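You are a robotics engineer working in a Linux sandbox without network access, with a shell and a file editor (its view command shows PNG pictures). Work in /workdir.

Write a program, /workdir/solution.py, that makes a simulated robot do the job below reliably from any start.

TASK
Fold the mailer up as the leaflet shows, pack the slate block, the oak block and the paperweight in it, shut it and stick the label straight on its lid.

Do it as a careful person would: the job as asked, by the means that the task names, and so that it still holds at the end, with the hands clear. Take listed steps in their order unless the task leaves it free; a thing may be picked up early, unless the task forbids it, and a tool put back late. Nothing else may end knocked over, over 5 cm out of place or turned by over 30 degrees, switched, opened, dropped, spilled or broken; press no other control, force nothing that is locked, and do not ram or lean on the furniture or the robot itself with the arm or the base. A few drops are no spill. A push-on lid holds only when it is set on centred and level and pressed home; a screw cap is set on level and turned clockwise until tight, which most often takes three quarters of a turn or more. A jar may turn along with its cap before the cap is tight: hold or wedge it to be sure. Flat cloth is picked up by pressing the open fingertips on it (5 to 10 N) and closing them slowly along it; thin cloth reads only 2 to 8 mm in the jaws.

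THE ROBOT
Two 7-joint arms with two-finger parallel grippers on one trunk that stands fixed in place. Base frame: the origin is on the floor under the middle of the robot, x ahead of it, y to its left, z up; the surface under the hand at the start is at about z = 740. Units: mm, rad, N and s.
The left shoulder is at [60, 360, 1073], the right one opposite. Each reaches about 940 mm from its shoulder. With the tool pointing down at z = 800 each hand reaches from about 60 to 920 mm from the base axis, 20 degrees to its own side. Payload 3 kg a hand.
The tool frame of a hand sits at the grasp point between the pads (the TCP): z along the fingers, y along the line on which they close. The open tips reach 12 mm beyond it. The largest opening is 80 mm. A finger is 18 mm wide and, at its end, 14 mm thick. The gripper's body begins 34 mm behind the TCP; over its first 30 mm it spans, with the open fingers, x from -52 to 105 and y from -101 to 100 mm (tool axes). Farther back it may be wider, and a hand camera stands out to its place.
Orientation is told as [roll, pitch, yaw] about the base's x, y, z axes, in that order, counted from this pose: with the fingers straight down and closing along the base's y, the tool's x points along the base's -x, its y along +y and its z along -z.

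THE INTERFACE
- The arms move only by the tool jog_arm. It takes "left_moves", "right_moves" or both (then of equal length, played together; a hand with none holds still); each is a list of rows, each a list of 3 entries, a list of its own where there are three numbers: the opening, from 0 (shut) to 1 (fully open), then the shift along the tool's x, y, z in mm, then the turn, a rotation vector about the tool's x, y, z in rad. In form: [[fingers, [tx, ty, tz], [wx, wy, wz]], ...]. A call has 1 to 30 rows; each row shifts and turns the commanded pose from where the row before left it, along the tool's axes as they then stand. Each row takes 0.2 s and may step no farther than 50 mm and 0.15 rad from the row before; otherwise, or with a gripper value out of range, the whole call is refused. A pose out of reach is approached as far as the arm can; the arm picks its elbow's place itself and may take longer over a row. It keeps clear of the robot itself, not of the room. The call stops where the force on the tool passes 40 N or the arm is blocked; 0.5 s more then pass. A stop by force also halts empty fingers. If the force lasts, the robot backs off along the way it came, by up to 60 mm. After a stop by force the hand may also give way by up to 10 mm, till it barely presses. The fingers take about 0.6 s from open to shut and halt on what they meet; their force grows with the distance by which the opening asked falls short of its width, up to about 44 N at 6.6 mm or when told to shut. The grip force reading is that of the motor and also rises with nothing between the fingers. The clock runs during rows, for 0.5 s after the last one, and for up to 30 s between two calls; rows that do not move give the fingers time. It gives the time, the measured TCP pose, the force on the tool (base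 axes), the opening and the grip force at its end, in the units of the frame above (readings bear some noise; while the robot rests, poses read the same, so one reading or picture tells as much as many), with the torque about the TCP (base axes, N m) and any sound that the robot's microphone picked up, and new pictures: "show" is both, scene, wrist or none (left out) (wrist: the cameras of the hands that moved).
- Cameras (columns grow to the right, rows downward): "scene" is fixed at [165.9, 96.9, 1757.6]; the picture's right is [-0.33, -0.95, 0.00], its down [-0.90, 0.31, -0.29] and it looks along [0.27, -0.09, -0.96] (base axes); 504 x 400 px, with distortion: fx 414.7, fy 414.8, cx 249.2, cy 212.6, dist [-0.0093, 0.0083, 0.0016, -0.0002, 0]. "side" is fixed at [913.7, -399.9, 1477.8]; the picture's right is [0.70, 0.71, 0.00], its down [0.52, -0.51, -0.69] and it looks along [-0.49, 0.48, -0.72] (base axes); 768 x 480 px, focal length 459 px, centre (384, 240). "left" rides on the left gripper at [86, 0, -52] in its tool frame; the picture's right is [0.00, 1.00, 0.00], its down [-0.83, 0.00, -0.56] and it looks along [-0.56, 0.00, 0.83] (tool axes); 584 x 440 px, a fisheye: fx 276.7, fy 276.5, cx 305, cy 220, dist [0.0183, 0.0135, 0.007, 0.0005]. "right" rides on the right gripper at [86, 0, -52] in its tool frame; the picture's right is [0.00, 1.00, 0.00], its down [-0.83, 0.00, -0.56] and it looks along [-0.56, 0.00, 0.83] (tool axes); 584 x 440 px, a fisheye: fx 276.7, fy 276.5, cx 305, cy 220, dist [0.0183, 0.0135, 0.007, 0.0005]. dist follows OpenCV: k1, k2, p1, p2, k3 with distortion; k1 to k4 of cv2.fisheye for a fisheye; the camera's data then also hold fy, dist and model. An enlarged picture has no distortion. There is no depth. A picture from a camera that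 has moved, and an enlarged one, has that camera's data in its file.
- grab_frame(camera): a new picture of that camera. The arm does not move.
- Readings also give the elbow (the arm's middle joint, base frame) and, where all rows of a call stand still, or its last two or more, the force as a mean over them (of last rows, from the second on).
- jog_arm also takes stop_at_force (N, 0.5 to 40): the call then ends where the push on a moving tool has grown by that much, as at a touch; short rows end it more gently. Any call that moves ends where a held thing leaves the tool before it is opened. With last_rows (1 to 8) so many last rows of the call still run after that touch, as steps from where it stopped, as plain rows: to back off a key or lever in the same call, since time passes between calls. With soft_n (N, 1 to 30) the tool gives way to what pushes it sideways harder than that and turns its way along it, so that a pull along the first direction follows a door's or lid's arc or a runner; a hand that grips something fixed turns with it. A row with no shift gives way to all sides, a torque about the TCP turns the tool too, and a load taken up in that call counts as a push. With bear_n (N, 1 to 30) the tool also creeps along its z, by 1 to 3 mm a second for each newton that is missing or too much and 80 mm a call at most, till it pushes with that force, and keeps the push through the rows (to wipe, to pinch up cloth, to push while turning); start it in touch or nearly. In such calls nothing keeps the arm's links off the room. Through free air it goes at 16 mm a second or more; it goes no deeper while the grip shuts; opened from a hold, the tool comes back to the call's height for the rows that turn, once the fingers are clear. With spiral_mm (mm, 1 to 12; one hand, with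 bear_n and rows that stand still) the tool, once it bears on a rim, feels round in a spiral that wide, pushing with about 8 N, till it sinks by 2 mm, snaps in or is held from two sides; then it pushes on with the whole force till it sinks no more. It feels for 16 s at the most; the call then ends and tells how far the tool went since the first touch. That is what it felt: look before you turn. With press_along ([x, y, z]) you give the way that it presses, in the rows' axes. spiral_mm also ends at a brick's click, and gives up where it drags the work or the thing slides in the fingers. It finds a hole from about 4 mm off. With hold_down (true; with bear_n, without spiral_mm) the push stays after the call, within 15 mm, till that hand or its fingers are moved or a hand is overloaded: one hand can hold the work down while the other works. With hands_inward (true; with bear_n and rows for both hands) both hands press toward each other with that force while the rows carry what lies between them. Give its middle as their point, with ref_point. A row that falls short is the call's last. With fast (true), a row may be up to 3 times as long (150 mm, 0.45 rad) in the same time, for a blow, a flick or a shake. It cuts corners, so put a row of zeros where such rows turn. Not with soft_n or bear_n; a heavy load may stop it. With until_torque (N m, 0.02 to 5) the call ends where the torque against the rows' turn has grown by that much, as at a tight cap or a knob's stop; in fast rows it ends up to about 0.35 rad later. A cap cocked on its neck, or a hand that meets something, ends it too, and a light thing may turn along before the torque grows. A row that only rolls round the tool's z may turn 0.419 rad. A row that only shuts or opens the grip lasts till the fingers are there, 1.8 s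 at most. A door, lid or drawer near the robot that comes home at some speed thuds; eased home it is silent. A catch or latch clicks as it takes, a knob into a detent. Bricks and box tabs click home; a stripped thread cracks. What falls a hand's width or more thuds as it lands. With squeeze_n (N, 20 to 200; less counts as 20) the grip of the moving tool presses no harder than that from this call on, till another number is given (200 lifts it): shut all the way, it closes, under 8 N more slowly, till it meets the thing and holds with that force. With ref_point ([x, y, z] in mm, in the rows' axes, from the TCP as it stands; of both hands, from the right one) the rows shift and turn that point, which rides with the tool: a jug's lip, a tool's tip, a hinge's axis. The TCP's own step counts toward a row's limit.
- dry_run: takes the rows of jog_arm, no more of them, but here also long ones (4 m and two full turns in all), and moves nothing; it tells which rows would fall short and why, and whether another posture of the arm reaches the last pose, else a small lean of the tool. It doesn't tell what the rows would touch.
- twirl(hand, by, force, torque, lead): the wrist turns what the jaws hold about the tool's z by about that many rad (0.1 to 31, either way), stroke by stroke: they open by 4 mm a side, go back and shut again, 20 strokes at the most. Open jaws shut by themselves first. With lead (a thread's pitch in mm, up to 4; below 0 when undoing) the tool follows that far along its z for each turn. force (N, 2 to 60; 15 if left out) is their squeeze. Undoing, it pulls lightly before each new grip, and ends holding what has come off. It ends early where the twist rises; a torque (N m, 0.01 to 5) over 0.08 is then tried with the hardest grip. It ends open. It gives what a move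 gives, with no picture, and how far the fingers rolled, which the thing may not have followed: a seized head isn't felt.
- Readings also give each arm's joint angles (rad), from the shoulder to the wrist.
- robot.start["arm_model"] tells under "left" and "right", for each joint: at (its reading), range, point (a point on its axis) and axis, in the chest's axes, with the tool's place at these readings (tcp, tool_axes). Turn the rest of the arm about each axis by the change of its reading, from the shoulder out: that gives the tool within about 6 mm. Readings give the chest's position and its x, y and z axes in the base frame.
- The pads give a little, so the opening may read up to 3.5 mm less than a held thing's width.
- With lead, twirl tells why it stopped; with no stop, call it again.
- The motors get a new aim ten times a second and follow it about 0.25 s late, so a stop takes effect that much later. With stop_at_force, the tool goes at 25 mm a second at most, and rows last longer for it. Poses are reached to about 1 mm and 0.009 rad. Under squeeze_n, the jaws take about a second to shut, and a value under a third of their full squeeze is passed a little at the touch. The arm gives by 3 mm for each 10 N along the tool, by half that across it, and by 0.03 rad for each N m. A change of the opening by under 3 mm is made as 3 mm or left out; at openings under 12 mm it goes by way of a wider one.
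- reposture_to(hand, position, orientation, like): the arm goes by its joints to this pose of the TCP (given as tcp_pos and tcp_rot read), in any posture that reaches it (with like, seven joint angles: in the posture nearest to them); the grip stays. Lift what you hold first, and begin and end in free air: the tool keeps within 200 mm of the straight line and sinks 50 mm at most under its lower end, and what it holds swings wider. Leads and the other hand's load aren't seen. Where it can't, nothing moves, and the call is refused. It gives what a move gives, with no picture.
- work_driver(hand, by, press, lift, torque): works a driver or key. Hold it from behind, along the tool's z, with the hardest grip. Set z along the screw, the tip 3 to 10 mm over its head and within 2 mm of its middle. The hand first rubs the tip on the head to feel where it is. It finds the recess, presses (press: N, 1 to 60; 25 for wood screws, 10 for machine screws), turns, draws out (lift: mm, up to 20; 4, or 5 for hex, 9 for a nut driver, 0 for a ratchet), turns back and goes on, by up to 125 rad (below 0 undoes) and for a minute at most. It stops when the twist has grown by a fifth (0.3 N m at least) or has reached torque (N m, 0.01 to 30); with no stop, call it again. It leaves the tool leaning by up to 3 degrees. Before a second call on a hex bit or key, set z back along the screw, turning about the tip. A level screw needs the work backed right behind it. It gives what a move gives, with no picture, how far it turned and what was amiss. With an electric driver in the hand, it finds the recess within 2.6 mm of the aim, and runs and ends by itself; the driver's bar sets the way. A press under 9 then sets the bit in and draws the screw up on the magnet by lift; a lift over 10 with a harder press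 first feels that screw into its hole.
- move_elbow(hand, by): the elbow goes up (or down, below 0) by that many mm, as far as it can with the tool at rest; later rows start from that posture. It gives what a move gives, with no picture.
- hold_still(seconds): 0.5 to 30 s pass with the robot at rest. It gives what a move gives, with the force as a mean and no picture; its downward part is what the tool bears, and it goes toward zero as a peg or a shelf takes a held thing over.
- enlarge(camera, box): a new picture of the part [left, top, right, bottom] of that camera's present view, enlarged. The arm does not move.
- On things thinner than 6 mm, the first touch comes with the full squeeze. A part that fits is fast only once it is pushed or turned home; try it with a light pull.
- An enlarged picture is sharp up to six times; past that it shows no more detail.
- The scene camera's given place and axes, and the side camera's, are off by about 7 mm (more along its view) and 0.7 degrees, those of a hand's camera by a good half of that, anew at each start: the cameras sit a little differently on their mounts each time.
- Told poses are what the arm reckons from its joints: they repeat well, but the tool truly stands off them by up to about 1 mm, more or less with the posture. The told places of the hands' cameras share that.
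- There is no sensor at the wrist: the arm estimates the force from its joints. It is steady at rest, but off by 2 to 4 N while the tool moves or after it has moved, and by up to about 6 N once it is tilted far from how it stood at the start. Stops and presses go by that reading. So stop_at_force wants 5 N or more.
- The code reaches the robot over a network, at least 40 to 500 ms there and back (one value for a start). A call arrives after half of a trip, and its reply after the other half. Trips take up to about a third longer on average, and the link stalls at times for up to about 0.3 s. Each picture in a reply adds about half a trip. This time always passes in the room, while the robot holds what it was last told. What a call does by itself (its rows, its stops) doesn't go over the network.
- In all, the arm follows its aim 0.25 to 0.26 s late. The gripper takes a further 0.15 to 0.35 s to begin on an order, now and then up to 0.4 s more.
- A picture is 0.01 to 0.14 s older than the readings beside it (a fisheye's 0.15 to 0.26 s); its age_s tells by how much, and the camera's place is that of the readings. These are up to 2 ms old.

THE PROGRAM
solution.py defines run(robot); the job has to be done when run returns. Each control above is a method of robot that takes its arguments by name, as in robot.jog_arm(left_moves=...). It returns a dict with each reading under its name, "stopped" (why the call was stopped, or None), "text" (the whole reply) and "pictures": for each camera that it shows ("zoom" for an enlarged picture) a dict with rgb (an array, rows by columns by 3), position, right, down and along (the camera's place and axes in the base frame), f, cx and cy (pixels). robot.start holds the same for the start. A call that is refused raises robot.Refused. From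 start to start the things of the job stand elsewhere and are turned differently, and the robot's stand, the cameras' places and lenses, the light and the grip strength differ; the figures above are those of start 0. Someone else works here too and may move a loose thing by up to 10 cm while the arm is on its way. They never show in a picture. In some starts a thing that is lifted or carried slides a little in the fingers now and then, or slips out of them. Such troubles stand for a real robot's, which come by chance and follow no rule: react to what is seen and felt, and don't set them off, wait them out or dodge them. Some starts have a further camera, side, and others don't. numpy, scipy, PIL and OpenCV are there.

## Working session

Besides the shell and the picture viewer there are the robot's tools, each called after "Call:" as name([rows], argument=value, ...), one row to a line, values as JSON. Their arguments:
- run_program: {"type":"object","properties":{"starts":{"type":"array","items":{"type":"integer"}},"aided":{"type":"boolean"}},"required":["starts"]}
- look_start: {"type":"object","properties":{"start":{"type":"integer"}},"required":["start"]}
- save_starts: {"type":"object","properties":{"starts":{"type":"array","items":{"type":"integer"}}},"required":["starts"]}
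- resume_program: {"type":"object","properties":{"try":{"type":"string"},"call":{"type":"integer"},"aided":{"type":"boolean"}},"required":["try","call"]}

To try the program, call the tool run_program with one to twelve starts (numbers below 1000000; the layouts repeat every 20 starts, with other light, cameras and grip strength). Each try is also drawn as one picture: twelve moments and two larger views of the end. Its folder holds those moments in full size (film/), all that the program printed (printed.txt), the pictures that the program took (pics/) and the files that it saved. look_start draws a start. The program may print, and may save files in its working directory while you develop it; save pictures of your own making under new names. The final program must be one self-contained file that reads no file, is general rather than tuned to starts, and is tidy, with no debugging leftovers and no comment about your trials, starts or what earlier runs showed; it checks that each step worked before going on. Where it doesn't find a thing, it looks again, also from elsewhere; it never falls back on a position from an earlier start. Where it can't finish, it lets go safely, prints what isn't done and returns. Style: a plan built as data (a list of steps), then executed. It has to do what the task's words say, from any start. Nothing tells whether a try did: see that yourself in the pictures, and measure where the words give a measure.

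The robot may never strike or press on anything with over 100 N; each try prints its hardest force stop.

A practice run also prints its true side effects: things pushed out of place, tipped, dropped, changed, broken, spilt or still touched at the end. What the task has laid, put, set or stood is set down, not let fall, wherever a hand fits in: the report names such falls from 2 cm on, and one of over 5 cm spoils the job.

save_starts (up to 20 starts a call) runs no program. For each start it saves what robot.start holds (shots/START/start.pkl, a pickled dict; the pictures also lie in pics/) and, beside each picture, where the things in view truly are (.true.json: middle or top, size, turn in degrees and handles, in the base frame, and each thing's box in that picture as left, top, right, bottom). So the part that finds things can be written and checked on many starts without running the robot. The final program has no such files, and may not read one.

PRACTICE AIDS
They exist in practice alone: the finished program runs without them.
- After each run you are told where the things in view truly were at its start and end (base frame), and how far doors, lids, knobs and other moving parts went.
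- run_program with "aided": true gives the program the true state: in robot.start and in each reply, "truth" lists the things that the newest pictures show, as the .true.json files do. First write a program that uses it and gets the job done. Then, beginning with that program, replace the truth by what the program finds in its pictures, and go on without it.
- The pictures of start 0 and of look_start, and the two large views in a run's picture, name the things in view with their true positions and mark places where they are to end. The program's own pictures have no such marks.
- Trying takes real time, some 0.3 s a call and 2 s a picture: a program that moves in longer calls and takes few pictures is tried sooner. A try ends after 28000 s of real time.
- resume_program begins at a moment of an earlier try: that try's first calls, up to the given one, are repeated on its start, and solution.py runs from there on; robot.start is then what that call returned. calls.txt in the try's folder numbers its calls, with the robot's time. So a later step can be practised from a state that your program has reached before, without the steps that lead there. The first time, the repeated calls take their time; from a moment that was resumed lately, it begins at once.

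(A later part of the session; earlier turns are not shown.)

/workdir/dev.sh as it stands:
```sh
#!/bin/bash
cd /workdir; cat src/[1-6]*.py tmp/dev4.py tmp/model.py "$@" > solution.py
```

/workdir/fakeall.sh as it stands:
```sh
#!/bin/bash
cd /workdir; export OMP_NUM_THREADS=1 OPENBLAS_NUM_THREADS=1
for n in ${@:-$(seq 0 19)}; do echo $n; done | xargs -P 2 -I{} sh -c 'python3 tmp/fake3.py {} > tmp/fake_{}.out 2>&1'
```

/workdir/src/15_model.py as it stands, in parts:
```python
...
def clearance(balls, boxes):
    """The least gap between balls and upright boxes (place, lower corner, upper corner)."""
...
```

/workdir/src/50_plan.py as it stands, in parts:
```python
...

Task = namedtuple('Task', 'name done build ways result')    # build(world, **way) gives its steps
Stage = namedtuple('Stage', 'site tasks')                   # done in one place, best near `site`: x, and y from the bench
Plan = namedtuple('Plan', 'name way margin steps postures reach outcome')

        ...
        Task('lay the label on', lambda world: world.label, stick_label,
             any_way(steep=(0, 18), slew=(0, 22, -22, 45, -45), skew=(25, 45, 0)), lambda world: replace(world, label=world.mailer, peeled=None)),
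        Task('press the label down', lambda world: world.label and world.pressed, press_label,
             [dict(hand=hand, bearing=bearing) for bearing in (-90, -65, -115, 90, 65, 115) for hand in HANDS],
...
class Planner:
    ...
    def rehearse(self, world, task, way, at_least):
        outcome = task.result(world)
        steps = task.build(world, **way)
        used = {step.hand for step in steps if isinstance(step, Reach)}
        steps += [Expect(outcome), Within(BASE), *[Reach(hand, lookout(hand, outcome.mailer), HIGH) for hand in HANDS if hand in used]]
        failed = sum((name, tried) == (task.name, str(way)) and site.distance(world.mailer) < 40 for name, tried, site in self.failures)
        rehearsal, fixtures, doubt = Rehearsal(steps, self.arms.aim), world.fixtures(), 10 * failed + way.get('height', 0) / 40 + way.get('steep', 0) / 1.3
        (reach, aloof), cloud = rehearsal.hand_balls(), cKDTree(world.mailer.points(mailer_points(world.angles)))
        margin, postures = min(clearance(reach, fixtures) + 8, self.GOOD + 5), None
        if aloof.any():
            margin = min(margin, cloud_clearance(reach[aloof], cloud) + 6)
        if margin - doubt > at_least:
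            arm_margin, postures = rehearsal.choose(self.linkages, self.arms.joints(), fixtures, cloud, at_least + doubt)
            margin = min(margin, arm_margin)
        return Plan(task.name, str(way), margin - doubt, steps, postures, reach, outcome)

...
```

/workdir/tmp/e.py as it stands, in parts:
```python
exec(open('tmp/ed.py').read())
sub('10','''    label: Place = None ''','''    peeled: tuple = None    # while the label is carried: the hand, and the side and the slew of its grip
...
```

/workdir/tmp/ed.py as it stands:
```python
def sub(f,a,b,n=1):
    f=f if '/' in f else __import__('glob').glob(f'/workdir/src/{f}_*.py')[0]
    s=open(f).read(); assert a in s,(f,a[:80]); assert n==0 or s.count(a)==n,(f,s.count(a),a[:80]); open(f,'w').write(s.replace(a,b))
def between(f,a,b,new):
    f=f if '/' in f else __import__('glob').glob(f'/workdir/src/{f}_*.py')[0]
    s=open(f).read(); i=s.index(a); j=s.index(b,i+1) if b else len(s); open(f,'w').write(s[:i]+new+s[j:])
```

```bash
cd /workdir; cat src/35_eyes*; cat tmp/dev4.py; cat tmp/mk.py; cat tmp/e56.py; cat tmp/lg.sh
```

```text
# ================================================================ finding the things

def table_edge(views, xs, ys, axis):
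    """Where, along x or y, the dark gap beside the table gives way to its top."""
    steps = []
    for view in views:
        pale = np.moveaxis(view.where_free(np.clip(view.pallor, -.55, -.15), level_grid(xs, ys, 0)), axis, 0)
        steps.append(pale[4:] - pale[:-4])
    steps = np.hstack(steps)
    seen = np.isfinite(steps).sum(1)
    strength = np.nansum(steps, 1) / np.maximum(seen, .5 * seen.max())
    return (xs, ys)[axis][2 + np.argmax(np.convolve(strength, (1, 2, 1), 'same'))]


def table_edges(views):
    """The near edge and the right one, which the bench hides from the right hand."""
    edge = table_edge([view for view in views if view.camera != 'left'], np.arange(130, 560, 5.), np.arange(-240, 500, 10.), 0)
    return edge, table_edge([view for view in views if view.camera != 'right'], np.arange(edge + 30, edge + 450, 10.), np.arange(-430, -170, 5.), 1)


def find_leaflet(views, edge):
    """By its two rows of five green drawings, with white paper above and below each."""
    marks = np.array([(x, 0, z + beside) for beside in (0, -52, 62) for x in range(-160, 161, 80) for z in (58, 190)])
    grid = level_grid(np.arange(edge + 400, edge + 760, 8.), np.arange(-200, 400, 10.), 0).reshape(-1, 3)
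    maps = [cv2.GaussianBlur(np.clip(view.greenness, -.15, .3), (0, 0), view.focal[0] / 120) for view in views]
    results = []
    for yaw in range(-120, -59, 3):
        points = grid[:, None] + marks @ Place(0, 0, yaw, lean=LEAFLET_LEAN).axes.T
        green = np.array([view.where_free(image, points) for view, image in zip(views, maps)]).reshape(len(views), -1, 3, 10)
        scores = np.nansum(green[:, :, 0] - green[:, :, 1:].max(2), (0, 2))
        results.append((scores.max(), Place(*grid[scores.argmax(), :2], yaw, lean=LEAFLET_LEAN)))
    return best_of(results)[1]


def blobs(views, world, clue, z, size, count):
    """The middles of the clearest patches of about that size on the table."""
    grid = level_grid(np.arange(world.edge + (-60 if clue == 'green' else 10), world.leaflet.x + 100, 5.), world.bench + np.arange(10, TABLE_WIDTH, 5.), z)
    maps = np.array([view.where_free(view.clues[clue].likely, grid) for view in views])
    likely, middles = np.float32(np.nansum(maps, 0) / (np.isfinite(maps).sum(0) + .3)), []
    inner, outer = (cv2.blur(likely, (side // 5,) * 2, borderType=cv2.BORDER_CONSTANT) for side in (size, 3 * size))
    score = inner - .7 * outer
    while len(middles) < count and score.max() > .1:
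        distance = np.linalg.norm(grid - grid.reshape(-1, 3)[score.argmax()], axis=2)
        middles.append(np.average(grid[distance < size], 0, likely[distance < size]))
        score[distance < 1.1 * size] = 0
    return middles


def turned_about(spot, yaws, middle=(0, 0, 0)):
    """Places, turned in these ways, that put the `middle` of a thing on the spot."""
    return [Place(*(spot - rot(Z, yaw) @ middle)[:2], yaw) for yaw in yaws]


def rigid_fit(shape, match, views, places, step):
    """How sure it is that the shape lies near one of these places, and just where."""
    state = climb(match, max(map(state_of, places), key=match), {0: step, 1: step, 2: 10})[1]
    state = shape.fit(views, state, state, vec(5, 5, 10), (step, 3))
    return shape.sureness(views, state), Place(*state)


def block_near(views, name, places):
    shape = BLOCK_SHAPES[name]
    fits = [rigid_fit(shape, shape.matcher(views), views, places, 6)]
    if name != 'slate block':
        fits.append(rigid_fit(shape, shape.matcher(views), views, [Place(fits[0][1].x, fits[0][1].y, fits[0][1].yaw + 90)], 6))
    return best_of(fits)


def speckle(views, place):
    """How strong the pattern on a block's top is: the paperweight has a white one, the oak block hardly any."""
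    top = place.points([(x, y, 17) for x in range(-16, 17, 2) for y in range(-12, 13, 2)])
    seen = sorted([(view.pixel_size(place.origin), view.where_free(view.pattern, top).mean()) for view in views])
    return np.mean([strength for _, strength in seen if np.isfinite(strength)][:2] or 0)


def find_blocks(views, world, hints, packed):
    """The places of those blocks that are seen on the table: near the places hinted at for each or, unless it seems packed, elsewhere."""
    def is_new(sureness, place):
        return (sureness > SURE and place.x > world.edge + 8 and place.y > world.bench + 10 and not world.is_in_mailer(place)
                and clearance(as_balls([place.origin]), world.fixtures()) > -1 and all(place.distance(other) > 30 for other in found.values()))

    found = {}
    for name, places in hints.items():
        unmoved = [(BLOCK_SHAPES[name].sureness(views, state_of(place)) + .15, place) for place in places]
        sureness, place = best_of([*unmoved, block_near(views, name, places)])
        if is_new(sureness, place) and min(map(place.distance, places)) < 25:
            found[name] = place
    for name in [name for name in reversed(hints) if name not in found and name not in packed]:
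        spots = blobs(views, world, BLOCK_SHAPES[name].clue, 10, 40, 5)
        fits = [fit for fit in (block_near(views, name, turned_about(spot, range(0, 180, 20))) for spot in spots) if is_new(*fit)]
        if fits:
            found[name] = best_of([(sureness + 2 * (name == 'paperweight') * speckle(views, place), place) for sureness, place in fits])[1]
    return {name: found[name] for name in hints if name in found}


def find_feeder(views, world):
    """It is nearly square, so it is the label that tells which way it faces."""
    body, label = FEEDER.matcher(views), LABEL.matcher(views)
    fits = [rigid_fit(FEEDER, lambda state: body(state) + 2 * label(state), views, turned_about(spot, range(0, 360, 15), (0, 41, 0)), 12)
            for spot in blobs(views, world, 'black', 45, 110, 4)]
    fits = [(sureness + LABEL.sureness(views, state_of(place)), place) for sureness, place in fits if sureness > SURE]
    if not fits:
        raise Setback('the label feeder is not to be seen')
    return best_of(fits)[1]


def search_mailer(views, world, turn):
    """Likely states anywhere on the table, with the folds of this world and turned from it by up to `turn`."""
    match, middle = MAILER.matcher(views), MAILER.points(state_of(BASE, world.angles)).mean(0) - TABLE * Z
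    states = [state_of(place, world.angles) for spot in blobs(views, world, 'green', middle[2], 250, 1)
              for place in turned_about(spot, world.mailer.yaw + np.arange(-turn, turn, 15), middle)]
    return sorted(states, key=match)[-6:]


def find_mailer(views, likely, other):
    """The mailer's state. Its folds stay as in the likely world unless the pictures clearly show otherwise."""
    def merit(state):
        return match(state) - np.interp(abs(state - expected)[3:], [0, 30, 130], [0, 450, 750]).sum()

    def placed(states):
        return best_of([climb(merit, state, {0: 12, 1: 12, 2: 5}) for state in states])[1]

    def refolded(state, indices, angles):
        state = state.copy()
        state[indices] = angles
        return state

    def refined(states, loose):
        state = placed(states)
        for _ in range(2):
            for indices, rests in resting_folds():
                if any(loose[index - 3] for index in indices):
                    state = max([refolded(state, indices, angles) for angles in (state[indices], expected[indices], *rests)], key=merit)
            state = placed([state])
        state = MAILER.fit(views, state, state, np.r_[10, 10, 5, np.where(loose, 3, .5)])
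        return MAILER.sureness(views, state), state

    match, expected = MAILER.matcher(views), state_of(likely.mailer, likely.angles)
    guesses = np.unique([state_of(a.mailer, b.angles) for a, b in product((likely, other), repeat=2)], axis=0)
    sureness, state = refined(guesses, [abs(likely.angles[hinge] - other.angles[hinge]) > 8 or hinge in ('back', 'lid', 'tuck')
                                        and not likely.is_fast(hinge) for hinge in HINGES])
    if sureness < .8:
        anew = refined([state, *search_mailer(views, likely, 60), *search_mailer(views, other, 60)], [True] * len(HINGES))
        sureness, state = best_of([(sureness, state), (anew[0] - .1, anew[1])])
    if sureness < .55:
        raise Setback('the mailer is not to be seen standing on the table')
    angles = dict(zip(HINGES, state[3:]))
    for world, hinge in product((other, likely), HINGES):      # the last few degrees of a square fold hide within the outline
        if 80 < world.angles[hinge] < angles[hinge] + 14 and (hinge != 'back' or likely.latched):
            angles[hinge] = world.angles[hinge]
    return Place(*state[:3]), angles


def covered_floor(views, mailer):
    """How much of the floor is hidden by what lies on it (mm²)."""
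    floor, view = mailer.points([(x, y, 19) for x in range(-78, 79, 2) for y in range(-36, 37, 2)]), next(v for v in views if v.camera == 'scene')
    return 4 * np.nansum(1 - view.where_free(view.clues['green'].likely, floor))


def label_on_lid(views, mailer):
    """The label's place, if it is seen on the lid."""
    places = [Place(*mailer.points((x, y, 0))[:2], mailer.yaw) for x in range(-45, 46, 15) for y in (-6, 6)]
    sureness, place = rigid_fit(LID_LABEL, LID_LABEL.matcher(views), views, places, 3)
    return place if sureness > SURE and (abs(mailer.local(place.origin)[:2]) < (70, 30)).all() else None


def interpret(views, likely, other, strict):
    """The world that these pictures show. Unless `strict`, a block that was last handled may be hidden where it should be."""
    views = without(views, (LEAFLET, likely.leaflet))
    feeder = find_feeder(views, likely) if likely.feeder is NOWHERE else likely.feeder
    views = without(views, (FEEDER, feeder))
    hints = {name: [world.blocks[name] for world in (likely, other) if name in world.blocks] for name in BLOCKS}
    hints = {name: places for name, places in hints.items() if places}
    mailer, angles = find_mailer(without(views, *[(BLOCK_SHAPES[name], place) for name in hints for place in hints[name]]), likely, other)
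    world = replace(likely, feeder=feeder, mailer=mailer, angles=angles, filled=covered_floor(views, mailer))
    packed = [name for name, places in hints.items() if len(places) == 1 and world.filled > likely.filled + 400]
    world.blocks = find_blocks(views, world, hints, packed)
    for name, places in hints.items():
        if name in world.blocks or name in packed:
            continue
        if places[0] is NOWHERE or strict and likely.blocks.get(name) is not other.blocks.get(name):
            raise Setback(f'the {name} is not to be seen')
        if name in likely.blocks:
            world.blocks[name] = places[0]
    if likely.label or other.label:
        world.label = label_on_lid(views, mailer)
    return world


SURE, NOWHERE = .5, Place(-2000, 0, 0)


class Eyes:
    """Takes pictures, and tells from them how things stand."""

    def __init__(self, arms, linkages):
        self.arms, self.linkages = arms, linkages
        self.errors = {camera: np.zeros(6) for camera in CAMERAS}

    def views(self, cameras=CAMERAS):
        balls, views = {hand: self.linkages[hand].balls(joints[None])[0] for hand, joints in self.arms.joints().items()}, []
        for camera in cameras:
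            self.arms.call('grab_frame', camera=camera)
            views.append(View(camera, self.arms.last['pictures'][camera], np.vstack([balls[hand] for hand in HANDS if hand != camera]),
                              self.arms.width(camera) if camera in HANDS else 0, self.errors[camera]))
        return views

    def bare_table(self, views):
        """A world of the table, the leaflet and the flat blank."""
        edge, bench = table_edges(views)
        world = World(BASE, dict.fromkeys(HINGES, 0.), {}, NOWHERE, edge, bench, find_leaflet(views, edge))
        views = without(views, (LEAFLET, world.leaflet))
        match, states = MAILER.matcher(views), search_mailer(views, world, 180)
        if not states:
            raise Setback('the mailer is not to be seen')
        return replace(world, mailer=Place(*best_of([climb(match, state, {0: 30, 1: 30, 2: 8}) for state in states])[1][:3]))

    def calibrate(self, views, world):
        """Finds how the cameras truly sit from their pictures of the flat blank."""
        blank, state = without(views, (LEAFLET, world.leaflet)), state_of(world.mailer, world.angles)
        state = MAILER.fit(blank, state, state, np.r_[50, 50, 20, np.full(len(HINGES), .1)], (20, 12, 6, 3), self.errors)
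        for view in views:
            view.correct(self.errors[view.camera])
        edge, bench = table_edges(views[-3:])
        return replace(world, mailer=Place(*state[:3]), edge=edge, bench=bench)

    def survey(self, job):
        """Looks from several sides, and again if the blank was moved meanwhile."""
        for _ in range(3):
            views = self.views()
            world = self.bare_table(views)
            for roll in (-75, 75, 0):
                job.go_to_lookouts(world, roll)
                views += self.views(HANDS if roll else CAMERAS)
            world = self.calibrate(views, self.bare_table(views[-3:]))
            if MAILER.sureness(views[:3], state_of(world.mailer, world.angles)) > .75:
                break
        world = replace(world, blocks=dict.fromkeys(BLOCKS, NOWHERE))
        return self.look(job, world, world, views)

    def look(self, job, likely, other, views=None):
        """The world as it is now, which may be like either of these. Looks from other sides for what it misses."""
        views = views or self.views()
        for roll in (-75, 75):
            try:
                return interpret(views, likely, other, strict=True)
            except Setback:
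                job.go_to_lookouts(likely, roll)
                views = self.views() + views
        return interpret(views, likely, other, strict=False)

    def block_under(self, hand, name, place):
        sureness, seen = block_near(self.views([hand]), name, [place])
        return Place(seen.x, seen.y, place.yaw + place.turn_to(seen, 180)) if sureness > SURE else None

    def label_end(self, hand, frame, expected, along):
        """How far beyond the expected point a label ends that hangs in this direction before the lid; None if there is none."""
        view, distances = self.views([hand])[0], np.arange(-32, 20, .5)
        points = frame.points(expected + distances[:, None, None] * along + np.arange(-16, 17, 2)[:, None] * X)
        green = np.median(view.sample(view.greenness, points), 1)
        rises = green[8:] - green[:-8]
        near = np.maximum(rises - rises.max() / 2, 0)
        return near @ distances[4:-4] / near.sum() if rises.max() > .08 else None

    def label_under(self, hand, place):
        """The place of the label, if it is on the feeder."""
        views = self.views([hand])
        body, label = FEEDER.matcher(views), LABEL.matcher(views)
        sureness, seen = rigid_fit(LABEL, lambda state: body(state) + 2 * label(state), views, [place], 5)
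        return seen if sureness > .35 else None




# ---------------------------------------------------------------- development harness (logging only; the truth is never used to act)
np.set_printoptions(precision=1, suppress=True, linewidth=200)
import time, pickle
def things(r):
    t = r.get('truth') or []
    if isinstance(t, dict): t = t['things']
    return {x['name']: x for x in t}
def place_of(t): return Place(*t['centre'][:2], t['yaw'])
SHORT = {'left':'l','right':'r','front':'F','back':'B','wall':'','ear':'e','outer':'O','inner':'I','top':'T','lid':'L','wing':'w','tuck':'K','flap':'','mailer':''}
KEY = {'F': 'front', 'B': 'back', 'L': 'lid', 'K': 'tuck'}
for c, s in (('r', 1), ('l', -1)):
    KEY.update({c + 'Fe': ('front ear', s), c + 'Be': ('back ear', s), c + 'O': ('outer', s), c + 'T': ('rim', s), c + 'I': ('inner', s), c + 'Lw': ('wing', s)})
YEK = {v: k for k, v in KEY.items()}
def short(r): return {''.join(SHORT.get(w, w) for w in n.split()): x['now'] for n, x in things(r).items() if 'now' in x and n.startswith('mailer')}
def brief(a): return ' '.join(f'{YEK[k]}={v:.0f}' for k, v in a.items() if k in YEK and abs(v) > 2.5 and not (abs(v - 90) < 4 and isinstance(k, tuple) and k[0] != 'wing' and a.get(('inner', k[1]), 0) > 80 and k[0] != 'inner'))
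def pl(p): return f'({p.x:.0f},{p.y:.0f},{wrapped(p.yaw):.0f})' if p else None
LOG = open('log.txt', 'w')
def log(*a): print(*a, file=LOG, flush=True)
LOUD = [False]
def say(*a):
    log(*a)
    if LOUD[0]: print(*a)
_call = Arms.call
CALLS, LINK, THINGS, STEP, JOBS, RECORDS = [0], {}, {}, [''], [], []
def call(self, name, **kw):
    before = self.joints(); poses = {h: self.pose(h) for h in HANDS}; CALLS[0] += 1; began = time.time()
    try: _call(self, name, **kw)
    except Setback as e: log(f'  {CALLS[0]} {STEP[0]} REFUSED {e}'); raise
    THINGS.update(things(self.last))
    if name == 'grab_frame': return
    for h in HANDS:
        q = np.array(kw['like']) if kw.get('hand') == h and 'like' in kw else None
        if kw.get(h + '_moves') and not self.last['stopped']:
            (p, R), q = poses[h], before[h]
            for o, d, w in kw[h + '_moves']:
                p = p + R @ d; R = R @ Rotation.from_rotvec(w).as_matrix(); q = LINK[h].follow(q[None], p, R)[0][0]
        if q is not None and abs(q - self.joints()[h]).max() > .3:
            log(f"   DEVIATES {CALLS[0]} {name} {h} from {before[h].round(2).tolist()} model {q.round(2).tolist()} real {self.joints()[h].round(2).tolist()}")
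    notes = [l for l in self.last['text'].split('\n') if not l.startswith(('t:', 'left_', 'right_', 'chest', 'stopped in', 'left joints', 'right joints', 'truth', 'picture', 'stops so far')) and l.strip()]
    m = things(self.last).get('mailer'); w = JOBS[0].world; ref = place_of(THINGS['mailer']) if 'mailer' in THINGS else w.mailer if w else BASE
    log(f"  {CALLS[0]} {STEP[0]} {name[:4]} t={self.last['t']:.0f} " + (f"SLOW{time.time() - began:.0f} " if time.time() - began > 8 else '') + (f"[{brief({KEY[k]: v for k, v in short(self.last).items()})}] m{np.round(m['centre']).astype(int).tolist()},{m['yaw']:.0f},{m['tilt']} " if m else '')
        + ' '.join(f"{h[0]}{np.round(self.push(h)).astype(int).tolist()}w{self.width(h):.0f}" + (f"@{ref.local(self.pose(h)[0]).round(1).tolist()}" if kw.get(h + '_moves') else '') for h in HANDS).replace(', ', ',') + (' NOTE ' + ' / '.join(notes)[:200] if notes else ''))
Arms.call = call
def execute(self, steps, postures=None):
    self.put_backs, self.arms.heard = {}, ''
    for index, step in enumerate(steps):
        self.posture = postures.get(index) if postures else None; STEP[0] = f'{index}{type(step).__name__[0]}'
        try: getattr(self, type(step).__name__.lower())(*step)
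        except Setback as e:
            say(f'   SETBACK call {CALLS[0]} step {STEP[0]}: {str(e)[:150]}'); raise
Job.execute = execute
_rehearse, _next = Planner.rehearse, Planner.next_plan
WAYS = {}
def rehearse(self, world, task, way, at_least):
    plan = _rehearse(self, world, task, way, at_least); WAYS[id(plan.steps)] = ','.join(str(v)[:1] if isinstance(v, str) else str(v) for v in way.values()); WAYS['n'] = WAYS.get('n', 0) + 1; return plan
def next_plan(self, world, stage):
    pickle.dump(dict(world=plain(world), errors=JOBS[0].eyes.errors), open(f'w{CALLS[0]}.pkl', 'wb'))
    t = time.process_time(); WAYS.clear(); plan = _next(self, world, stage)
    if plan:
        to = pl(plan.outcome.mailer) if plan.name.startswith('slide') else [pl(p) for n, p in plan.outcome.blocks.items() if n in plan.name] if 'aside' in plan.name else ''
        err = ''
        if 'mailer' in THINGS:
            T = place_of(THINGS['mailer']); d = T.local(world.mailer.origin)[:2]
            if np.hypot(*d) > 2 or abs(T.turn_to(world.mailer)) > 1.2: err = f' ERR{d.round(1).tolist()},{T.turn_to(world.mailer):.1f}'
        say(f"{CALLS[0]} t={self.arms.last['t']:.0f} {pl(world.mailer)}{err} [{brief(world.angles)}] > {plan.name} {to} {WAYS[id(plan.steps)]} m={plan.margin:.0f} ({WAYS['n']}r {time.process_time() - t:.0f}s)")
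        if plan.margin < 14:
            class J: arms, linkages = self.arms, self.linkages
            for line in explain(J, plan.steps, plan.postures, world.fixtures(), cKDTree(world.mailer.points(mailer_points(world.angles)))): log('      ', line)
            log('       hands vs boxes', [round(float(clearance(plan.reach, [b]))) for b in world.fixtures()])
    return plan
Planner.rehearse, Planner.next_plan = rehearse, next_plan
def plain(w):
    def p(v): return ('place', v.x, v.y, v.yaw, v is NOWHERE) if isinstance(v, Place) else {k: p(x) for k, x in v.items()} if isinstance(v, dict) else v
    return {k: p(v) for k, v in vars(w).items()}
def unplain(d):
    def p(v): return (NOWHERE if v[4] else Place(*v[1:4])) if isinstance(v, tuple) and v[:1] == ('place',) else {k: p(x) for k, x in v.items()} if isinstance(v, dict) else v
    w = World(**p(d)); w.leaflet = Place(w.leaflet.x, w.leaflet.y, w.leaflet.yaw, lean=LEAFLET_LEAN); return w
_views, _interpret, _look = Eyes.views, interpret, Eyes.look
def views(self, cameras=CAMERAS):
    pics = {}
    out = []
    for c in cameras:
        out += _views(self, [c]); p = dict(self.arms.last['pictures'][c]); p.pop('rgb', None); p['call'] = CALLS[0]; pics[c] = p
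    RECORDS.append(dict(tag='views', pics=pics, joints=self.arms.joints(), widths={h: self.arms.width(h) for h in HANDS}, things=dict(THINGS), errors=dict(self.errors), step=STEP[0], frame=(JOBS[0].frame.x, JOBS[0].frame.y, JOBS[0].frame.yaw)))
    pickle.dump(RECORDS, open('looks.pkl', 'wb'))
    return out
def interpret(views, likely, other, strict):
    RECORDS[-1].update(likely=plain(likely), other=plain(other), count=len(views)); pickle.dump(RECORDS, open('looks.pkl', 'wb'))
    try: w = _interpret(views, likely, other, strict)
    except Setback as e: say(f'   SETBACK look {len(RECORDS) - 1}: {e}'); raise
    log(f'   look {len(RECORDS) - 1}', {n[0]: pl(p) for n, p in w.blocks.items()}, 'feeder', pl(w.feeder), f'filled {w.filled:.0f}', 'label', pl(w.label), {n[0]: pl(place_of(THINGS[n])) for n in (*BLOCKS, 'label') if n in THINGS} or '')
    return w
Eyes.views = views
def noted(name):
    f = getattr(Eyes, name)
    def g(self, *a):
        seen = f(self, *a); n = a[1] if len(a) > 2 else 'label'
        log(f'   {name} {len(RECORDS) - 1}', pl(a[-1]), '->', pl(seen), pl(place_of(THINGS[n])) if n in THINGS else ''); return seen
    setattr(Eyes, name, g)
noted('block_under'); noted('label_under')
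_init = Job.__init__
def init(self, robot):
    if 'arm_model' not in robot.start: robot.start['arm_model'] = pickle.loads(MODEL)
    _init(self, robot); LINK.update(self.linkages); THINGS.update(things(robot.start)); JOBS[:] = [self]
Job.__init__ = init
_label_end = Eyes.label_end
def label_end(self, hand, frame, expected, along):
    s = _label_end(self, hand, frame, expected, along); t = THINGS.get('label'); other = HANDS[hand == 'left']
    p, A = self.arms.pose(other)
    say(f'   label_end {len(RECORDS) - 1} {s}', t and f"true {(t['centre'] - p) @ frame.axes @ LABEL_PADS[:, 2] - 39.5:.1f} tilt {t['tilt']}"); return s
Eyes.label_end = label_end
"""python3 tmp/mk.py RUN CALL [snippet]: dev build whose restore(robot) gives a Job with the world saved at that call"""
import sys,os,glob
run,call=sys.argv[1:3]
d=glob.glob(f'/workdir/runs/{run}*')[0]
s=f"\nSAVED = pickle.loads({open(f'{d}/w{call}.pkl','rb').read()!r})\n"+f'''
def restore(robot):
    job = Job(robot); LOUD[0] = True; CALLS[0] = {call}
    job.world = unplain(SAVED['world']); job.eyes.errors.update(SAVED['errors']); job.eyes.survey = lambda j: j.world
    return job
def do(job, steps, after=None):
    t = Task('t', None, lambda world: steps, [{{}}], replace); p = _rehearse(job.planner, job.world, t, {{}}, -300); say('margin', p.margin)
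    for i, step in enumerate(steps):
        job.posture = p.postures.get(i); STEP[0] = f'{{i}}{{type(step).__name__[0]}}'
        getattr(job, type(step).__name__.lower())(*step)
        if after: after(i, step)
def run(robot):
    job = restore(robot)
    if 'STOP' in globals():
        undone = job.undone
        job.undone = lambda: [u for u in undone()] if any(t.name == STOP for _, t in undone()) else []
    try: job.work()
    except Setback as e: say('STOPPED', e)
'''
s+=''.join(open(f).read() if os.path.exists(f) else f+'\n' for f in sys.argv[3:])
open('/workdir/tmp/_snip.py','w').write(s); os.system('/workdir/dev.sh tmp/_snip.py')
def run(robot):
    job = restore(robot); task = JOB[-1].tasks[-2]
    if WAY: JOB[-1].tasks[-2] = task._replace(ways=[w for w in task.ways if (w['steep'], w['slew']) == WAY])
    glance = job.glance_at_label
    def g(hand):
        glance(hand); T = place_of(THINGS['label']); job.frame = Place(*T.points((0, DY, 0))[:2], T.yaw)
    job.glance_at_label = g
    undone = job.undone
    job.undone = lambda: undone() if any(t.name == STOP for _, t in undone()) else []
    try: job.work()
    except Setback as e: say('STOPPED', e)
    M = place_of(THINGS['mailer']); say('label at', M.local(THINGS['label']['centre']).round(1), M.turn_to(place_of(THINGS['label'])))
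#!/bin/bash
# lg.sh run [from to [width]]
f=$(ls -d /workdir/runs/$1*/log.txt | head -1)
if [ -z "$2" ]; then grep -E ' > |SETBACK|DEVI|^END|^STOPPED' $f | sed 's/stopped in row//; s/the force on the tool passed its limit/FORCE/; s/(the readings.*//' | cut -c1-170
else awk -v a=$2 -v b=$3 '$1+0>=a && $1+0<=b && /^  [0-9]/' $f | sed 's/ jog_//; s/the force on the tool passed its limit/FORCE/; s/(the readings.*//' | cut -c1-${4:-170}; fi
```

```bash
cd /workdir; cat > tmp/p1.py <<'EOF'
exec(open('tmp/ed.py').read())
sub('50', "Task = namedtuple('Task', 'name done build ways result')    # build(world, **way) gives its steps\nStage = namedtuple('Stage', 'site tasks')                   # done in one place, best near `site`: x, and y from the bench\n",
 "# A task's build(world, **way) gives its steps; its leeway is how much nearer to the fixtures it has to take the hands (mm).\n# A stage is done in one place, best near its site: x, and y from the bench.\nTask = namedtuple('Task', 'name done build ways result leeway', defaults=[0])\nStage = namedtuple('Stage', 'site tasks')\n")
sub('50', "skew=(25, 45, 0)), lambda world: replace(world, label=world.mailer, peeled=None)),", "skew=(25, 45, 0)),\n             lambda world: replace(world, label=world.mailer, peeled=None), leeway=8),")
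sub('50', "clearance(reach, fixtures) + 8,", "clearance(reach, fixtures) + task.leeway,")
EOF
python3 tmp/p1.py; cat tmp/fake3.py; cat tmp/e55.py; python3 tmp/mk.py 090_start125 254 "STOP='roll the right side in'"
```

```text
"""kinematic stand-in for checks of planning: python3 tmp/fake3.py layouts..."""
import sys, glob, os
sys.path.insert(0, '/workdir'); os.chdir('/workdir/tmp')
import vis0
exec(''.join(open(f).read() for f in sorted(glob.glob('/workdir/src/[1-6]*.py'))) + open('/workdir/tmp/dev4.py').read().replace("pickle.dump(dict(world","(dict(world").replace(", open(f'w{CALLS[0]}.pkl', 'wb'))",')') + open('/workdir/tmp/model.py').read() + open('/workdir/tmp/layouts.py').read())
class Fake:
    class Refused(Exception): pass
    def __init__(s, n):
        s.start = vis0.load(n); s.r = dict(s.start); s.K = {h: Linkage(s.start, h) for h in HANDS}; s.r['text'] = ''; s.r['stopped'] = None
    def put(s, h, q, p, R):
        s.r[h + '_joint angles'] = q; s.r[h + '_tcp_pos'] = p; s.r[h + '_tcp_rot'] = Rotation.from_matrix(R @ DOWN).as_euler('xyz')
    def jog_arm(s, **kw):
        s.r['stopped'] = None
        for h in HANDS:
            p, R = vec(*s.r[h + '_tcp_pos']), Rotation.from_euler('xyz', s.r[h + '_tcp_rot']).as_matrix() @ DOWN; q = vec(*s.r[h + '_joint angles'])
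            for o, d, w in kw.get(h + '_moves', []):
                assert np.linalg.norm(d) <= 50 and np.linalg.norm(w) <= .15
                p = p + R @ d; R = R @ Rotation.from_rotvec(w).as_matrix(); q = s.K[h].follow(q[None], p, R)[0][0]; s.r['t'] += .2 / sum(k.endswith('moves') for k in kw)
            s.put(h, q, p, R)
        s.r['t'] += .7; return dict(s.r)
    def reposture_to(s, hand, position, orientation, like):
        s.r['stopped'] = None; s.r['t'] += 3
        s.put(hand, vec(*like), vec(*position), Rotation.from_euler('xyz', orientation).as_matrix() @ DOWN); return dict(s.r)
    def hold_still(s, seconds): s.r['t'] += seconds; return dict(s.r)
def world_of(n):
    T = vis0.truth(n)
    return World(place_of(T['mailer']), dict.fromkeys(HINGES, 0.), {b: place_of(T[b]) for b in BLOCKS}, place_of(T['label']), EDGE[n], BENCH.get(n, -355), Place(*LEAF[n], lean=27))
class Eyes:
    def __init__(s, *a): s.errors = 0
    def survey(s, job): job.world = world_of(N); job.go_to_lookouts(job.world); return job.world
    def look(s, job, likely, other): return likely
Arms.call = _call; THINGS = type('D', (dict,), {'update': lambda *a: 0})(); LOUD[0] = True
Job.call = lambda s, f: None
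Job.press = lambda s, *a: None
Job.touch = lambda s, h, p: s.move({h: [p]}, 5)
if __name__ == '__main__':
    for N in map(int, sys.argv[1:]):
        LOG = open(f'/workdir/tmp/fake_{N}.log', 'w'); print('--- layout', N); run(Fake(N))
import sys,glob,pickle
src=''.join(open(f).read() for f in sorted(glob.glob('/workdir/src/[1-6]*.py')))
exec(src)
def unplain(d):
    def p(v): return (NOWHERE if v[4] else Place(*v[1:4])) if isinstance(v, tuple) and v[:1] == ('place',) else {k: p(x) for k, x in v.items()} if isinstance(v, dict) else v
    w = World(**p(d)); w.leaflet = Place(w.leaflet.x, w.leaflet.y, w.leaflet.yaw, lean=LEAFLET_LEAN); return w
start=pickle.load(open('/workdir/shots/0/start.pkl','rb'))
class R: pass
r=R(); r.start=start
seen={}
for d in sorted(glob.glob('/workdir/runs/08[5-9]_*')+glob.glob('/workdir/runs/090_*')):
    n=int(d.split('start')[1])
    try: lines=[l for l in open(d+'/log.txt') if '> lay the label' in l]
    except Exception: continue
    if lines and glob.glob(f"{d}/w{lines[0].split()[0]}.pkl"): seen[n%20]=(d,lines[0])
for k in sorted(seen):
    if k%int(sys.argv[2])!=int(sys.argv[1]): continue
    d,line=seen[k]
    w=unplain(pickle.load(open(f"{d}/w{line.split()[0]}.pkl",'rb'))['world'])
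    job=Job(r); task=JOB[-1].tasks[-2]; out={}
    for way in task.ways:
        key=way['steep'],way['slew']
        p=job.planner.rehearse(w,task,way,out.get(key,-60))
        if p.postures and p.margin>out.get(key,-60): out[key]=p.margin
    print(k,d[-12:],f'feeder {w.feeder.x:.0f},{w.feeder.y:.0f},{w.feeder.yaw:.0f}',line.split('label on')[1].split('(')[0],{a:round(float(b)) for a,b in out.items()},flush=True)
```

Call:
resume_program(try="090_start125", call=254, aided=true)

```text
start 125: the program ran to its end; ended at 570 s after 39 calls; force stops 0; side effects: none; picture: runs/101_start125/film.png
truly, at the start (base frame, mm): mailer middle [543.0, 164.0, 741.0], turned -99.0 degrees; slate block middle [696.0, -118.0, 748.0], turned -97.0 degrees; mailer inside top [547.0, 164.0, 743.0], turned -99.0 degrees; oak block middle [619.0, -36.0, 748.0], turned -175.0 degrees; paperweight middle [474.0, -141.0, 749.0], turned 60.0 degrees; label middle [720.0, 420.0, 815.0], turned -122.0 degrees; mailer left front ear middle [479.0, 289.0, 741.0], turned to -0.0 degrees (shut 90.0, open 0.0); mailer left outer wall middle [564.0, 290.0, 741.0], turned to -0.0 degrees (shut 90.0, open 0.0); mailer left wall top middle [570.0, 326.0, 741.0], turned to -0.0 degrees (shut 90.0, open 0.0); mailer left inner wall middle [576.0, 361.0, 741.0], turned to -0.0 degrees (shut 90.0, open 0.0); silver polish tin lid middle [655.0, -450.0, 879.0], turned -90.0 degrees; mailer front wall middle [459.0, 178.0, 741.0], turned to 0.0 degrees (shut 90.0, open 0.0); silver polish tin middle [655.0, -450.0, 870.0], turned -90.0 degrees; lamp plug middle [790.0, -410.0, 932.0], turned 0.0 degrees; mailer left back ear middle [644.0, 262.0, 741.0], turned to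 0.0 degrees (shut 90.0, open 0.0); polishing cloth middle [485.0, -454.0, 861.0], its own corners [[386.0, -347.0, 861.0], [375.0, -541.0, 861.0], [572.0, -554.0, 862.0], [583.0, -360.0, 862.0]], 100% lying open
truly, at the end (base frame, mm): mailer middle [443.0, 85.0, 741.0], turned -90.0 degrees; slate block middle [696.0, -118.0, 748.0], turned -97.0 degrees; mailer inside top [447.0, 85.0, 743.0], turned -90.0 degrees; oak block middle [630.0, -201.0, 748.0], turned -180.0 degrees; paperweight middle [758.0, -199.0, 749.0], turned 0.0 degrees; label middle [720.0, 420.0, 815.0], turned -122.0 degrees; mailer left lid wing middle [498.0, 192.0, 858.0], turned to -0.0 degrees (shut 90.0, open 0.0); polishing cloth middle [485.0, -454.0, 861.0], its own corners [[386.0, -347.0, 861.0], [375.0, -541.0, 861.0], [572.0, -554.0, 862.0], [583.0, -360.0, 862.0]], 100% lying open; mailer tuck flap middle [501.0, 85.0, 938.0], turned to 0.3 degrees (shut 90.0, open 0.0); mailer left front ear middle [390.0, 198.0, 774.0], turned to -0.7 degrees (shut 90.0, open 0.0); mailer lid middle [498.0, 85.0, 858.0], turned to 0.2 degrees (shut 90.0, open 0.0); mailer left back ear middle [496.0, 198.0, 774.0], turned to -1.0 degrees (shut 90.0, open 0.0); mailer left inner wall middle [443.0, 285.0, 742.0], turned to 0.4 degrees (shut 90.0, open 0.0); mailer left wall top middle [443.0, 249.0, 742.0], turned to -0.5 degrees (shut 90.0, open 0.0); silver polish tin lid middle [655.0, -450.0, 879.0], turned -90.0 degrees; silver polish tin middle [655.0, -450.0, 870.0], turned -90.0 degrees
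truly, parts that move: mailer left front ear turns from 90 (shut) to 0 (open) degrees: -0 at the start, -10.3 to -0 on the way, -0.7 at the end; mailer left outer wall turns from 90 (shut) to 0 (open) degrees: -0 at the start, -0 to 2.7 on the way, 0.1 at the end; mailer left wall top turns from 90 (shut) to 0 (open) degrees: -0 at the start, -0.6 to 1.3 on the way, -0.5 at the end; mailer left inner wall turns from 90 (shut) to 0 (open) degrees: -0 at the start, -0 to 1 on the way, 0.4 at the end; mailer front wall turns from 90 (shut) to 0 (open) degrees: 0 at the start, 0 to 140 on the way, 88.4 at the end; mailer left back ear turns from 90 (shut) to 0 (open) degrees: 0 at the start, -6.5 to 0 on the way, -1 at the end; mailer right inner wall turns from 90 (shut) to 0 (open) degrees: -0 at the start, -0 to 111.4 on the way, 89.2 at the end; mailer right wall top turns from 90 (shut) to 0 (open) degrees: -0 at the start, -0 to 90.2 on the way, 90.1 at the end
254 t=498 (444,85,-90) [F=82 B=66 rFe=87 rBe=87 rO=38] > roll the right side in  1,l,r m=22 (2r 1s)
```

```bash
cd /workdir; tmp/lg.sh 101 270 300 200; (./fakeall.sh 14 4 > /dev/null 2>&1 &) ; python3 tmp/mk.py 090_start125 286 "STOP='roll the right side in'"; tmp/lg.sh 090_start125 | tail -22
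```

```text
  270 10C t=534 [rI=111 rT=69 F=83] m[441, 85, 742],-90,0 l[0,-3,-3]w2 r[5,-1,-13]w9@[89.8,-19.1,38.3]
  271 10C t=535 [rI=111 rT=69 F=83] m[441, 85, 742],-90,0 l[-1,-3,-3]w2 r[6,2,-16]w9@[89.8,-18.8,38.0]
  272 10C t=536 [rI=111 rT=69 F=83] m[441, 85, 742],-90,0 l[-1,-3,-2]w2 r[5,3,-20]w9@[89.7,-18.8,38.0]
  273 10C t=538 [rI=110 rT=70 F=83] m[441, 85, 742],-90,0 l[0,-3,-3]w2 r[5,1,-22]w9@[89.7,-18.8,37.9]
  274 10C t=539 [rI=101 rT=79 F=83] m[441, 85, 742],-90,0 l[-1,-3,-3]w2 r[6,4,-26]w9@[89.7,-19.1,37.0]
  275 10C t=542 [rI=91 F=83] m[442, 85, 742],-90,0 l[0,-3,-2]w2 r[5,2,-22]w11@[88.7,-19.9,35.8] NOTE heard: click
  276 10C hold t=546 [rI=89 F=88] m[442, 85, 742],-90,0 l[0,-3,-3]w2 r[4,1,-21]w11
  277 10C t=548 [rI=89 F=88] m[442, 85, 742],-90,0 l[0,-2,-3]w2 r[2,-2,1]w11@[90.4,-20.4,40.9]
  278 11M t=549 [rI=89 F=88] m[442, 85, 742],-90,0 l[0,-2,-3]w2 r[2,-2,1]w24@[90.4,-20.5,40.9]
  279 12M t=551 [rI=89 F=88] m[443, 85, 742],-90,0 l[0,-2,-3]w2 r[1,-2,1]w24@[90.3,-21.9,105.6]
  280 13M t=552 [rI=89 F=88] m[443, 85, 741],-90,0 l[1,-2,-3]w40@[-45.0,58.0,209.5] r[1,-2,1]w24
  281 14M t=553 [rI=89 F=88 B=88] m[443, 85, 741],-90,0 l[-1,-1,0]w40@[-44.7,58.8,259.3] r[1,-2,1]w24
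  282 18R t=554 [rI=89 F=88 B=88] m[443, 85, 741],-90,0 l[1,-2,-3]w40@[-44.8,58.2,300.1] r[0,-2,0]w24
  283 18R repo t=556 [rI=89 F=88 B=88] m[443, 85, 741],-90,0 l[1,-1,-2]w40 r[1,-3,0]w24
  284 18R repo t=558 [rI=89 F=88 B=88] m[443, 85, 741],-90,0 l[1,-2,-2]w40 r[0,-3,0]w24
  285 18R repo t=559 [rI=89 F=88 B=88] m[443, 85, 741],-90,0 l[-2,-2,-2]w40 r[1,-3,0]w24
  286 18R t=561 [rI=89 F=88 B=88] m[443, 85, 741],-90,0 l[-1,-1,-2]w80@[-234.6,-12.9,319.5] r[1,-3,0]w24
  287 19R t=562 [rI=89 F=88] m[443, 85, 741],-90,0 l[-1,-2,0]w80 r[1,-3,0]w24@[90.5,-21.6,300.5]
  288 19R repo t=565 [rT=90 rO=90 rBe=89] m[443, 85, 741],-90,0 l[0,0,0]w80 r[1,-1,1]w24
  289 19R repo t=567 [] m[443, 85, 741],-90,0 l[0,-1,0]w80 r[1,-2,1]w24
  290 19R t=569 [] m[443, 85, 741],-90,0 l[0,-1,0]w80 r[1,-1,1]w80@[374.9,-12.9,320.5]
144 t=292 (536,167,-99) [F=82 B=79 L=4] > move the paperweight aside ['(755,-200,0)'] r,0,60.0 m=24 (5r 2s)
166 t=327 (536,167,-99) [F=82 B=79 L=4] > slide the mailer (505,85,-90) 1,l m=25 (4r 1s)
180 t=350 (507,85,-90) [F=82 B=78] > fold the right ears in  1,l,r m=22 (3r 1s)
218 t=425 (507,85,-90) [F=82 B=65 rFe=87 rBe=87] > slide the mailer (445,85,-90) 1,l m=25 (19r 9s)
232 t=455 (444,85,-90) [F=82 B=65 rFe=87 rBe=87] > raise the right side  1,l,r m=12 (2r 1s)
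254 t=497 (444,85,-90) [F=82 B=66 rFe=87 rBe=87 rO=38] > roll the right side in  1,l,r m=25 (2r 1s)
   SETBACK call 270 step 10C:  1 (right hand): FORCE at 40 N 
286 t=557 (438,84,-90) ERR[0.9, -3.3],-0.2 [F=82 B=83 L=4 rFe=87 rBe=87 rO=90 rI=60] > roll the right side in  1,l,r m=15 (2r 1s)
   SETBACK call 298 step 8M:  9 (right hand): FORCE at 48 N 
314 t=608 (433,85,-90) [F=82 B=80 rFe=87 rBe=87 rO=90 rI=49] > roll the right side in  1,l,r m=5 (2r 1s)
   SETBACK call 326 step 8M:  9 (right hand): FORCE at 52 N 
342 t=660 (429,85,-90) [F=82 B=81 rFe=87 rBe=87 rO=90 rI=49] > slide the mailer (475,115,-90) -1,l m=25 (7r 4s)
359 t=691 (474,115,-90) [F=82 B=79 rFe=87 rBe=87 rO=90 rI=49] > roll the right side in  1,l,r m=25 (1r 0s)
   SETBACK call 371 step 8M:  9 (right hand): FORCE at 49 N 
393 t=748 (475,114,-89) [F=82 B=81 rFe=87 rBe=87 rO=90 rI=48] > roll the right side in  1,l,r m=15 (2r 1s)
   SETBACK call 404 step 8M:  9 (right hand): FORCE at 48 N 
426 t=803 (471,115,-89) [F=82 B=81 rFe=87 rBe=87 rO=90 rI=47] > slide the mailer (505,85,-90) -1,l m=25 (11r 4s)
443 t=833 (505,84,-89) [F=82 B=80 rFe=87 rBe=87 rO=90 rI=47] > roll the right side in  1,l,r m=25 (1r 0s)
   SETBACK call 453 step 8M:  9 (right hand): FORCE at 54 N 
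473 t=884 (505,83,-89) [F=82 B=81 rFe=87 rBe=87 rO=90 rI=50] > roll the right side in  1,l,r m=15 (2r 1s)
   SETBACK call 483 step 8M:  9 (right hand): FORCE at 48 N 
503 t=935 (505,83,-88) [F=82 B=81 rFe=87 rBe=87 rO=90 rI=49] > roll the right side in  1,l,r m=5 (10r 4s)
```

Call:
resume_program(try="090_start125", call=286, aided=true)

```text
start 125: the program ran to its end; ended at 703 s after 75 calls; force stops 1, the hardest at 40 N; side effects: none; picture: runs/102_start125/film.png
truly, at the start (base frame, mm): mailer middle [543.0, 164.0, 741.0], turned -99.0 degrees; slate block middle [696.0, -118.0, 748.0], turned -97.0 degrees; mailer inside top [547.0, 164.0, 743.0], turned -99.0 degrees; oak block middle [619.0, -36.0, 748.0], turned -175.0 degrees; paperweight middle [474.0, -141.0, 749.0], turned 60.0 degrees; label middle [720.0, 420.0, 815.0], turned -122.0 degrees; mailer left front ear middle [479.0, 289.0, 741.0], turned to -0.0 degrees (shut 90.0, open 0.0); mailer left outer wall middle [564.0, 290.0, 741.0], turned to -0.0 degrees (shut 90.0, open 0.0); mailer left wall top middle [570.0, 326.0, 741.0], turned to -0.0 degrees (shut 90.0, open 0.0); mailer left inner wall middle [576.0, 361.0, 741.0], turned to -0.0 degrees (shut 90.0, open 0.0); silver polish tin lid middle [655.0, -450.0, 879.0], turned -90.0 degrees; mailer front wall middle [459.0, 178.0, 741.0], turned to 0.0 degrees (shut 90.0, open 0.0); silver polish tin middle [655.0, -450.0, 870.0], turned -90.0 degrees; lamp plug middle [790.0, -410.0, 932.0], turned 0.0 degrees; mailer left back ear middle [644.0, 262.0, 741.0], turned to 0.0 degrees (shut 90.0, open 0.0); polishing cloth middle [485.0, -454.0, 861.0], its own corners [[386.0, -347.0, 861.0], [375.0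, -541.0, 861.0], [572.0, -554.0, 862.0], [583.0, -360.0, 862.0]], 100% lying open
truly, at the end (base frame, mm): mailer middle [563.0, 55.0, 741.0], turned -90.0 degrees; slate block middle [696.0, -118.0, 748.0], turned -97.0 degrees; mailer inside top [567.0, 55.0, 743.0], turned -90.0 degrees; oak block middle [630.0, -201.0, 748.0], turned -180.0 degrees; paperweight middle [758.0, -199.0, 749.0], turned 0.0 degrees; label middle [720.0, 420.0, 815.0], turned -122.0 degrees; polishing cloth middle [485.0, -454.0, 861.0], its own corners [[386.0, -347.0, 861.0], [375.0, -541.0, 861.0], [572.0, -554.0, 862.0], [583.0, -360.0, 862.0]], 100% lying open; mailer left lid wing middle [618.0, 162.0, 858.0], turned to -0.0 degrees (shut 90.0, open 0.0); silver polish tin lid middle [655.0, -450.0, 879.0], turned -90.0 degrees; mailer left front ear middle [510.0, 167.0, 774.0], turned to -0.7 degrees (shut 90.0, open 0.0); silver polish tin middle [655.0, -450.0, 870.0], turned -90.0 degrees; mailer tuck flap middle [621.0, 55.0, 938.0], turned to 1.2 degrees (shut 90.0, open 0.0); mailer left inner wall middle [562.0, 255.0, 742.0], turned to 0.4 degrees (shut 90.0, open 0.0); mailer left wall top middle [562.0, 219.0, 742.0], turned to -0.4 degrees (shut 90.0, open 0.0); mailer right lid wing middle [619.0, -52.0, 858.0], turned to -1.2 degrees (shut 90.0, open 0.0); battery middle [478.0, -611.0, 891.0], turned -90.0 degrees
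truly, parts that move: mailer left front ear turns from 90 (shut) to 0 (open) degrees: -0 at the start, -0.7 to -0 on the way, -0.7 at the end; mailer left outer wall turns from 90 (shut) to 0 (open) degrees: -0 at the start, -0 to 0.4 on the way, 0.1 at the end; mailer left wall top turns from 90 (shut) to 0 (open) degrees: -0 at the start, -0.5 to -0 on the way, -0.4 at the end; mailer left inner wall turns from 90 (shut) to 0 (open) degrees: -0 at the start, -0 to 0.4 on the way, 0.4 at the end; mailer front wall turns from 90 (shut) to 0 (open) degrees: 0 at the start, 0 to 88.4 on the way, 88.4 at the end; mailer left back ear turns from 90 (shut) to 0 (open) degrees: 0 at the start, -1.1 to 0 on the way, -1 at the end; mailer left lid wing turns from 90 (shut) to 0 (open) degrees: -0 at the start, -0 to -0 on the way, -0 at the end; mailer tuck flap turns from 90 (shut) to 0 (open) degrees: 1.3 at the start, -1.7 to 13.1 on the way, 1.2 at the end
286 t=558 (438,84,-90) ERR[0.9, -3.3],-0.2 [F=82 B=83 L=4 rFe=87 rBe=87 rO=90 rI=60] > slide the mailer (565,55,-90) -1,r m=25 (50r 20s)
302 t=603 (564,56,-90) [F=82 B=85 L=3 rFe=87 rBe=87 rO=90 rI=60] > roll the right side in  1,l,r m=4 (1r 0s)
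   SETBACK call 312 step 6R: reposture_to was refused: it found no way there; nothing moved
323 t=634 (568,54,-90) [F=82 B=80 rFe=87 rBe=87 rO=59 rT=46 rI=62] > roll the right side in  1,l,r m=15 (2r 1s)
```

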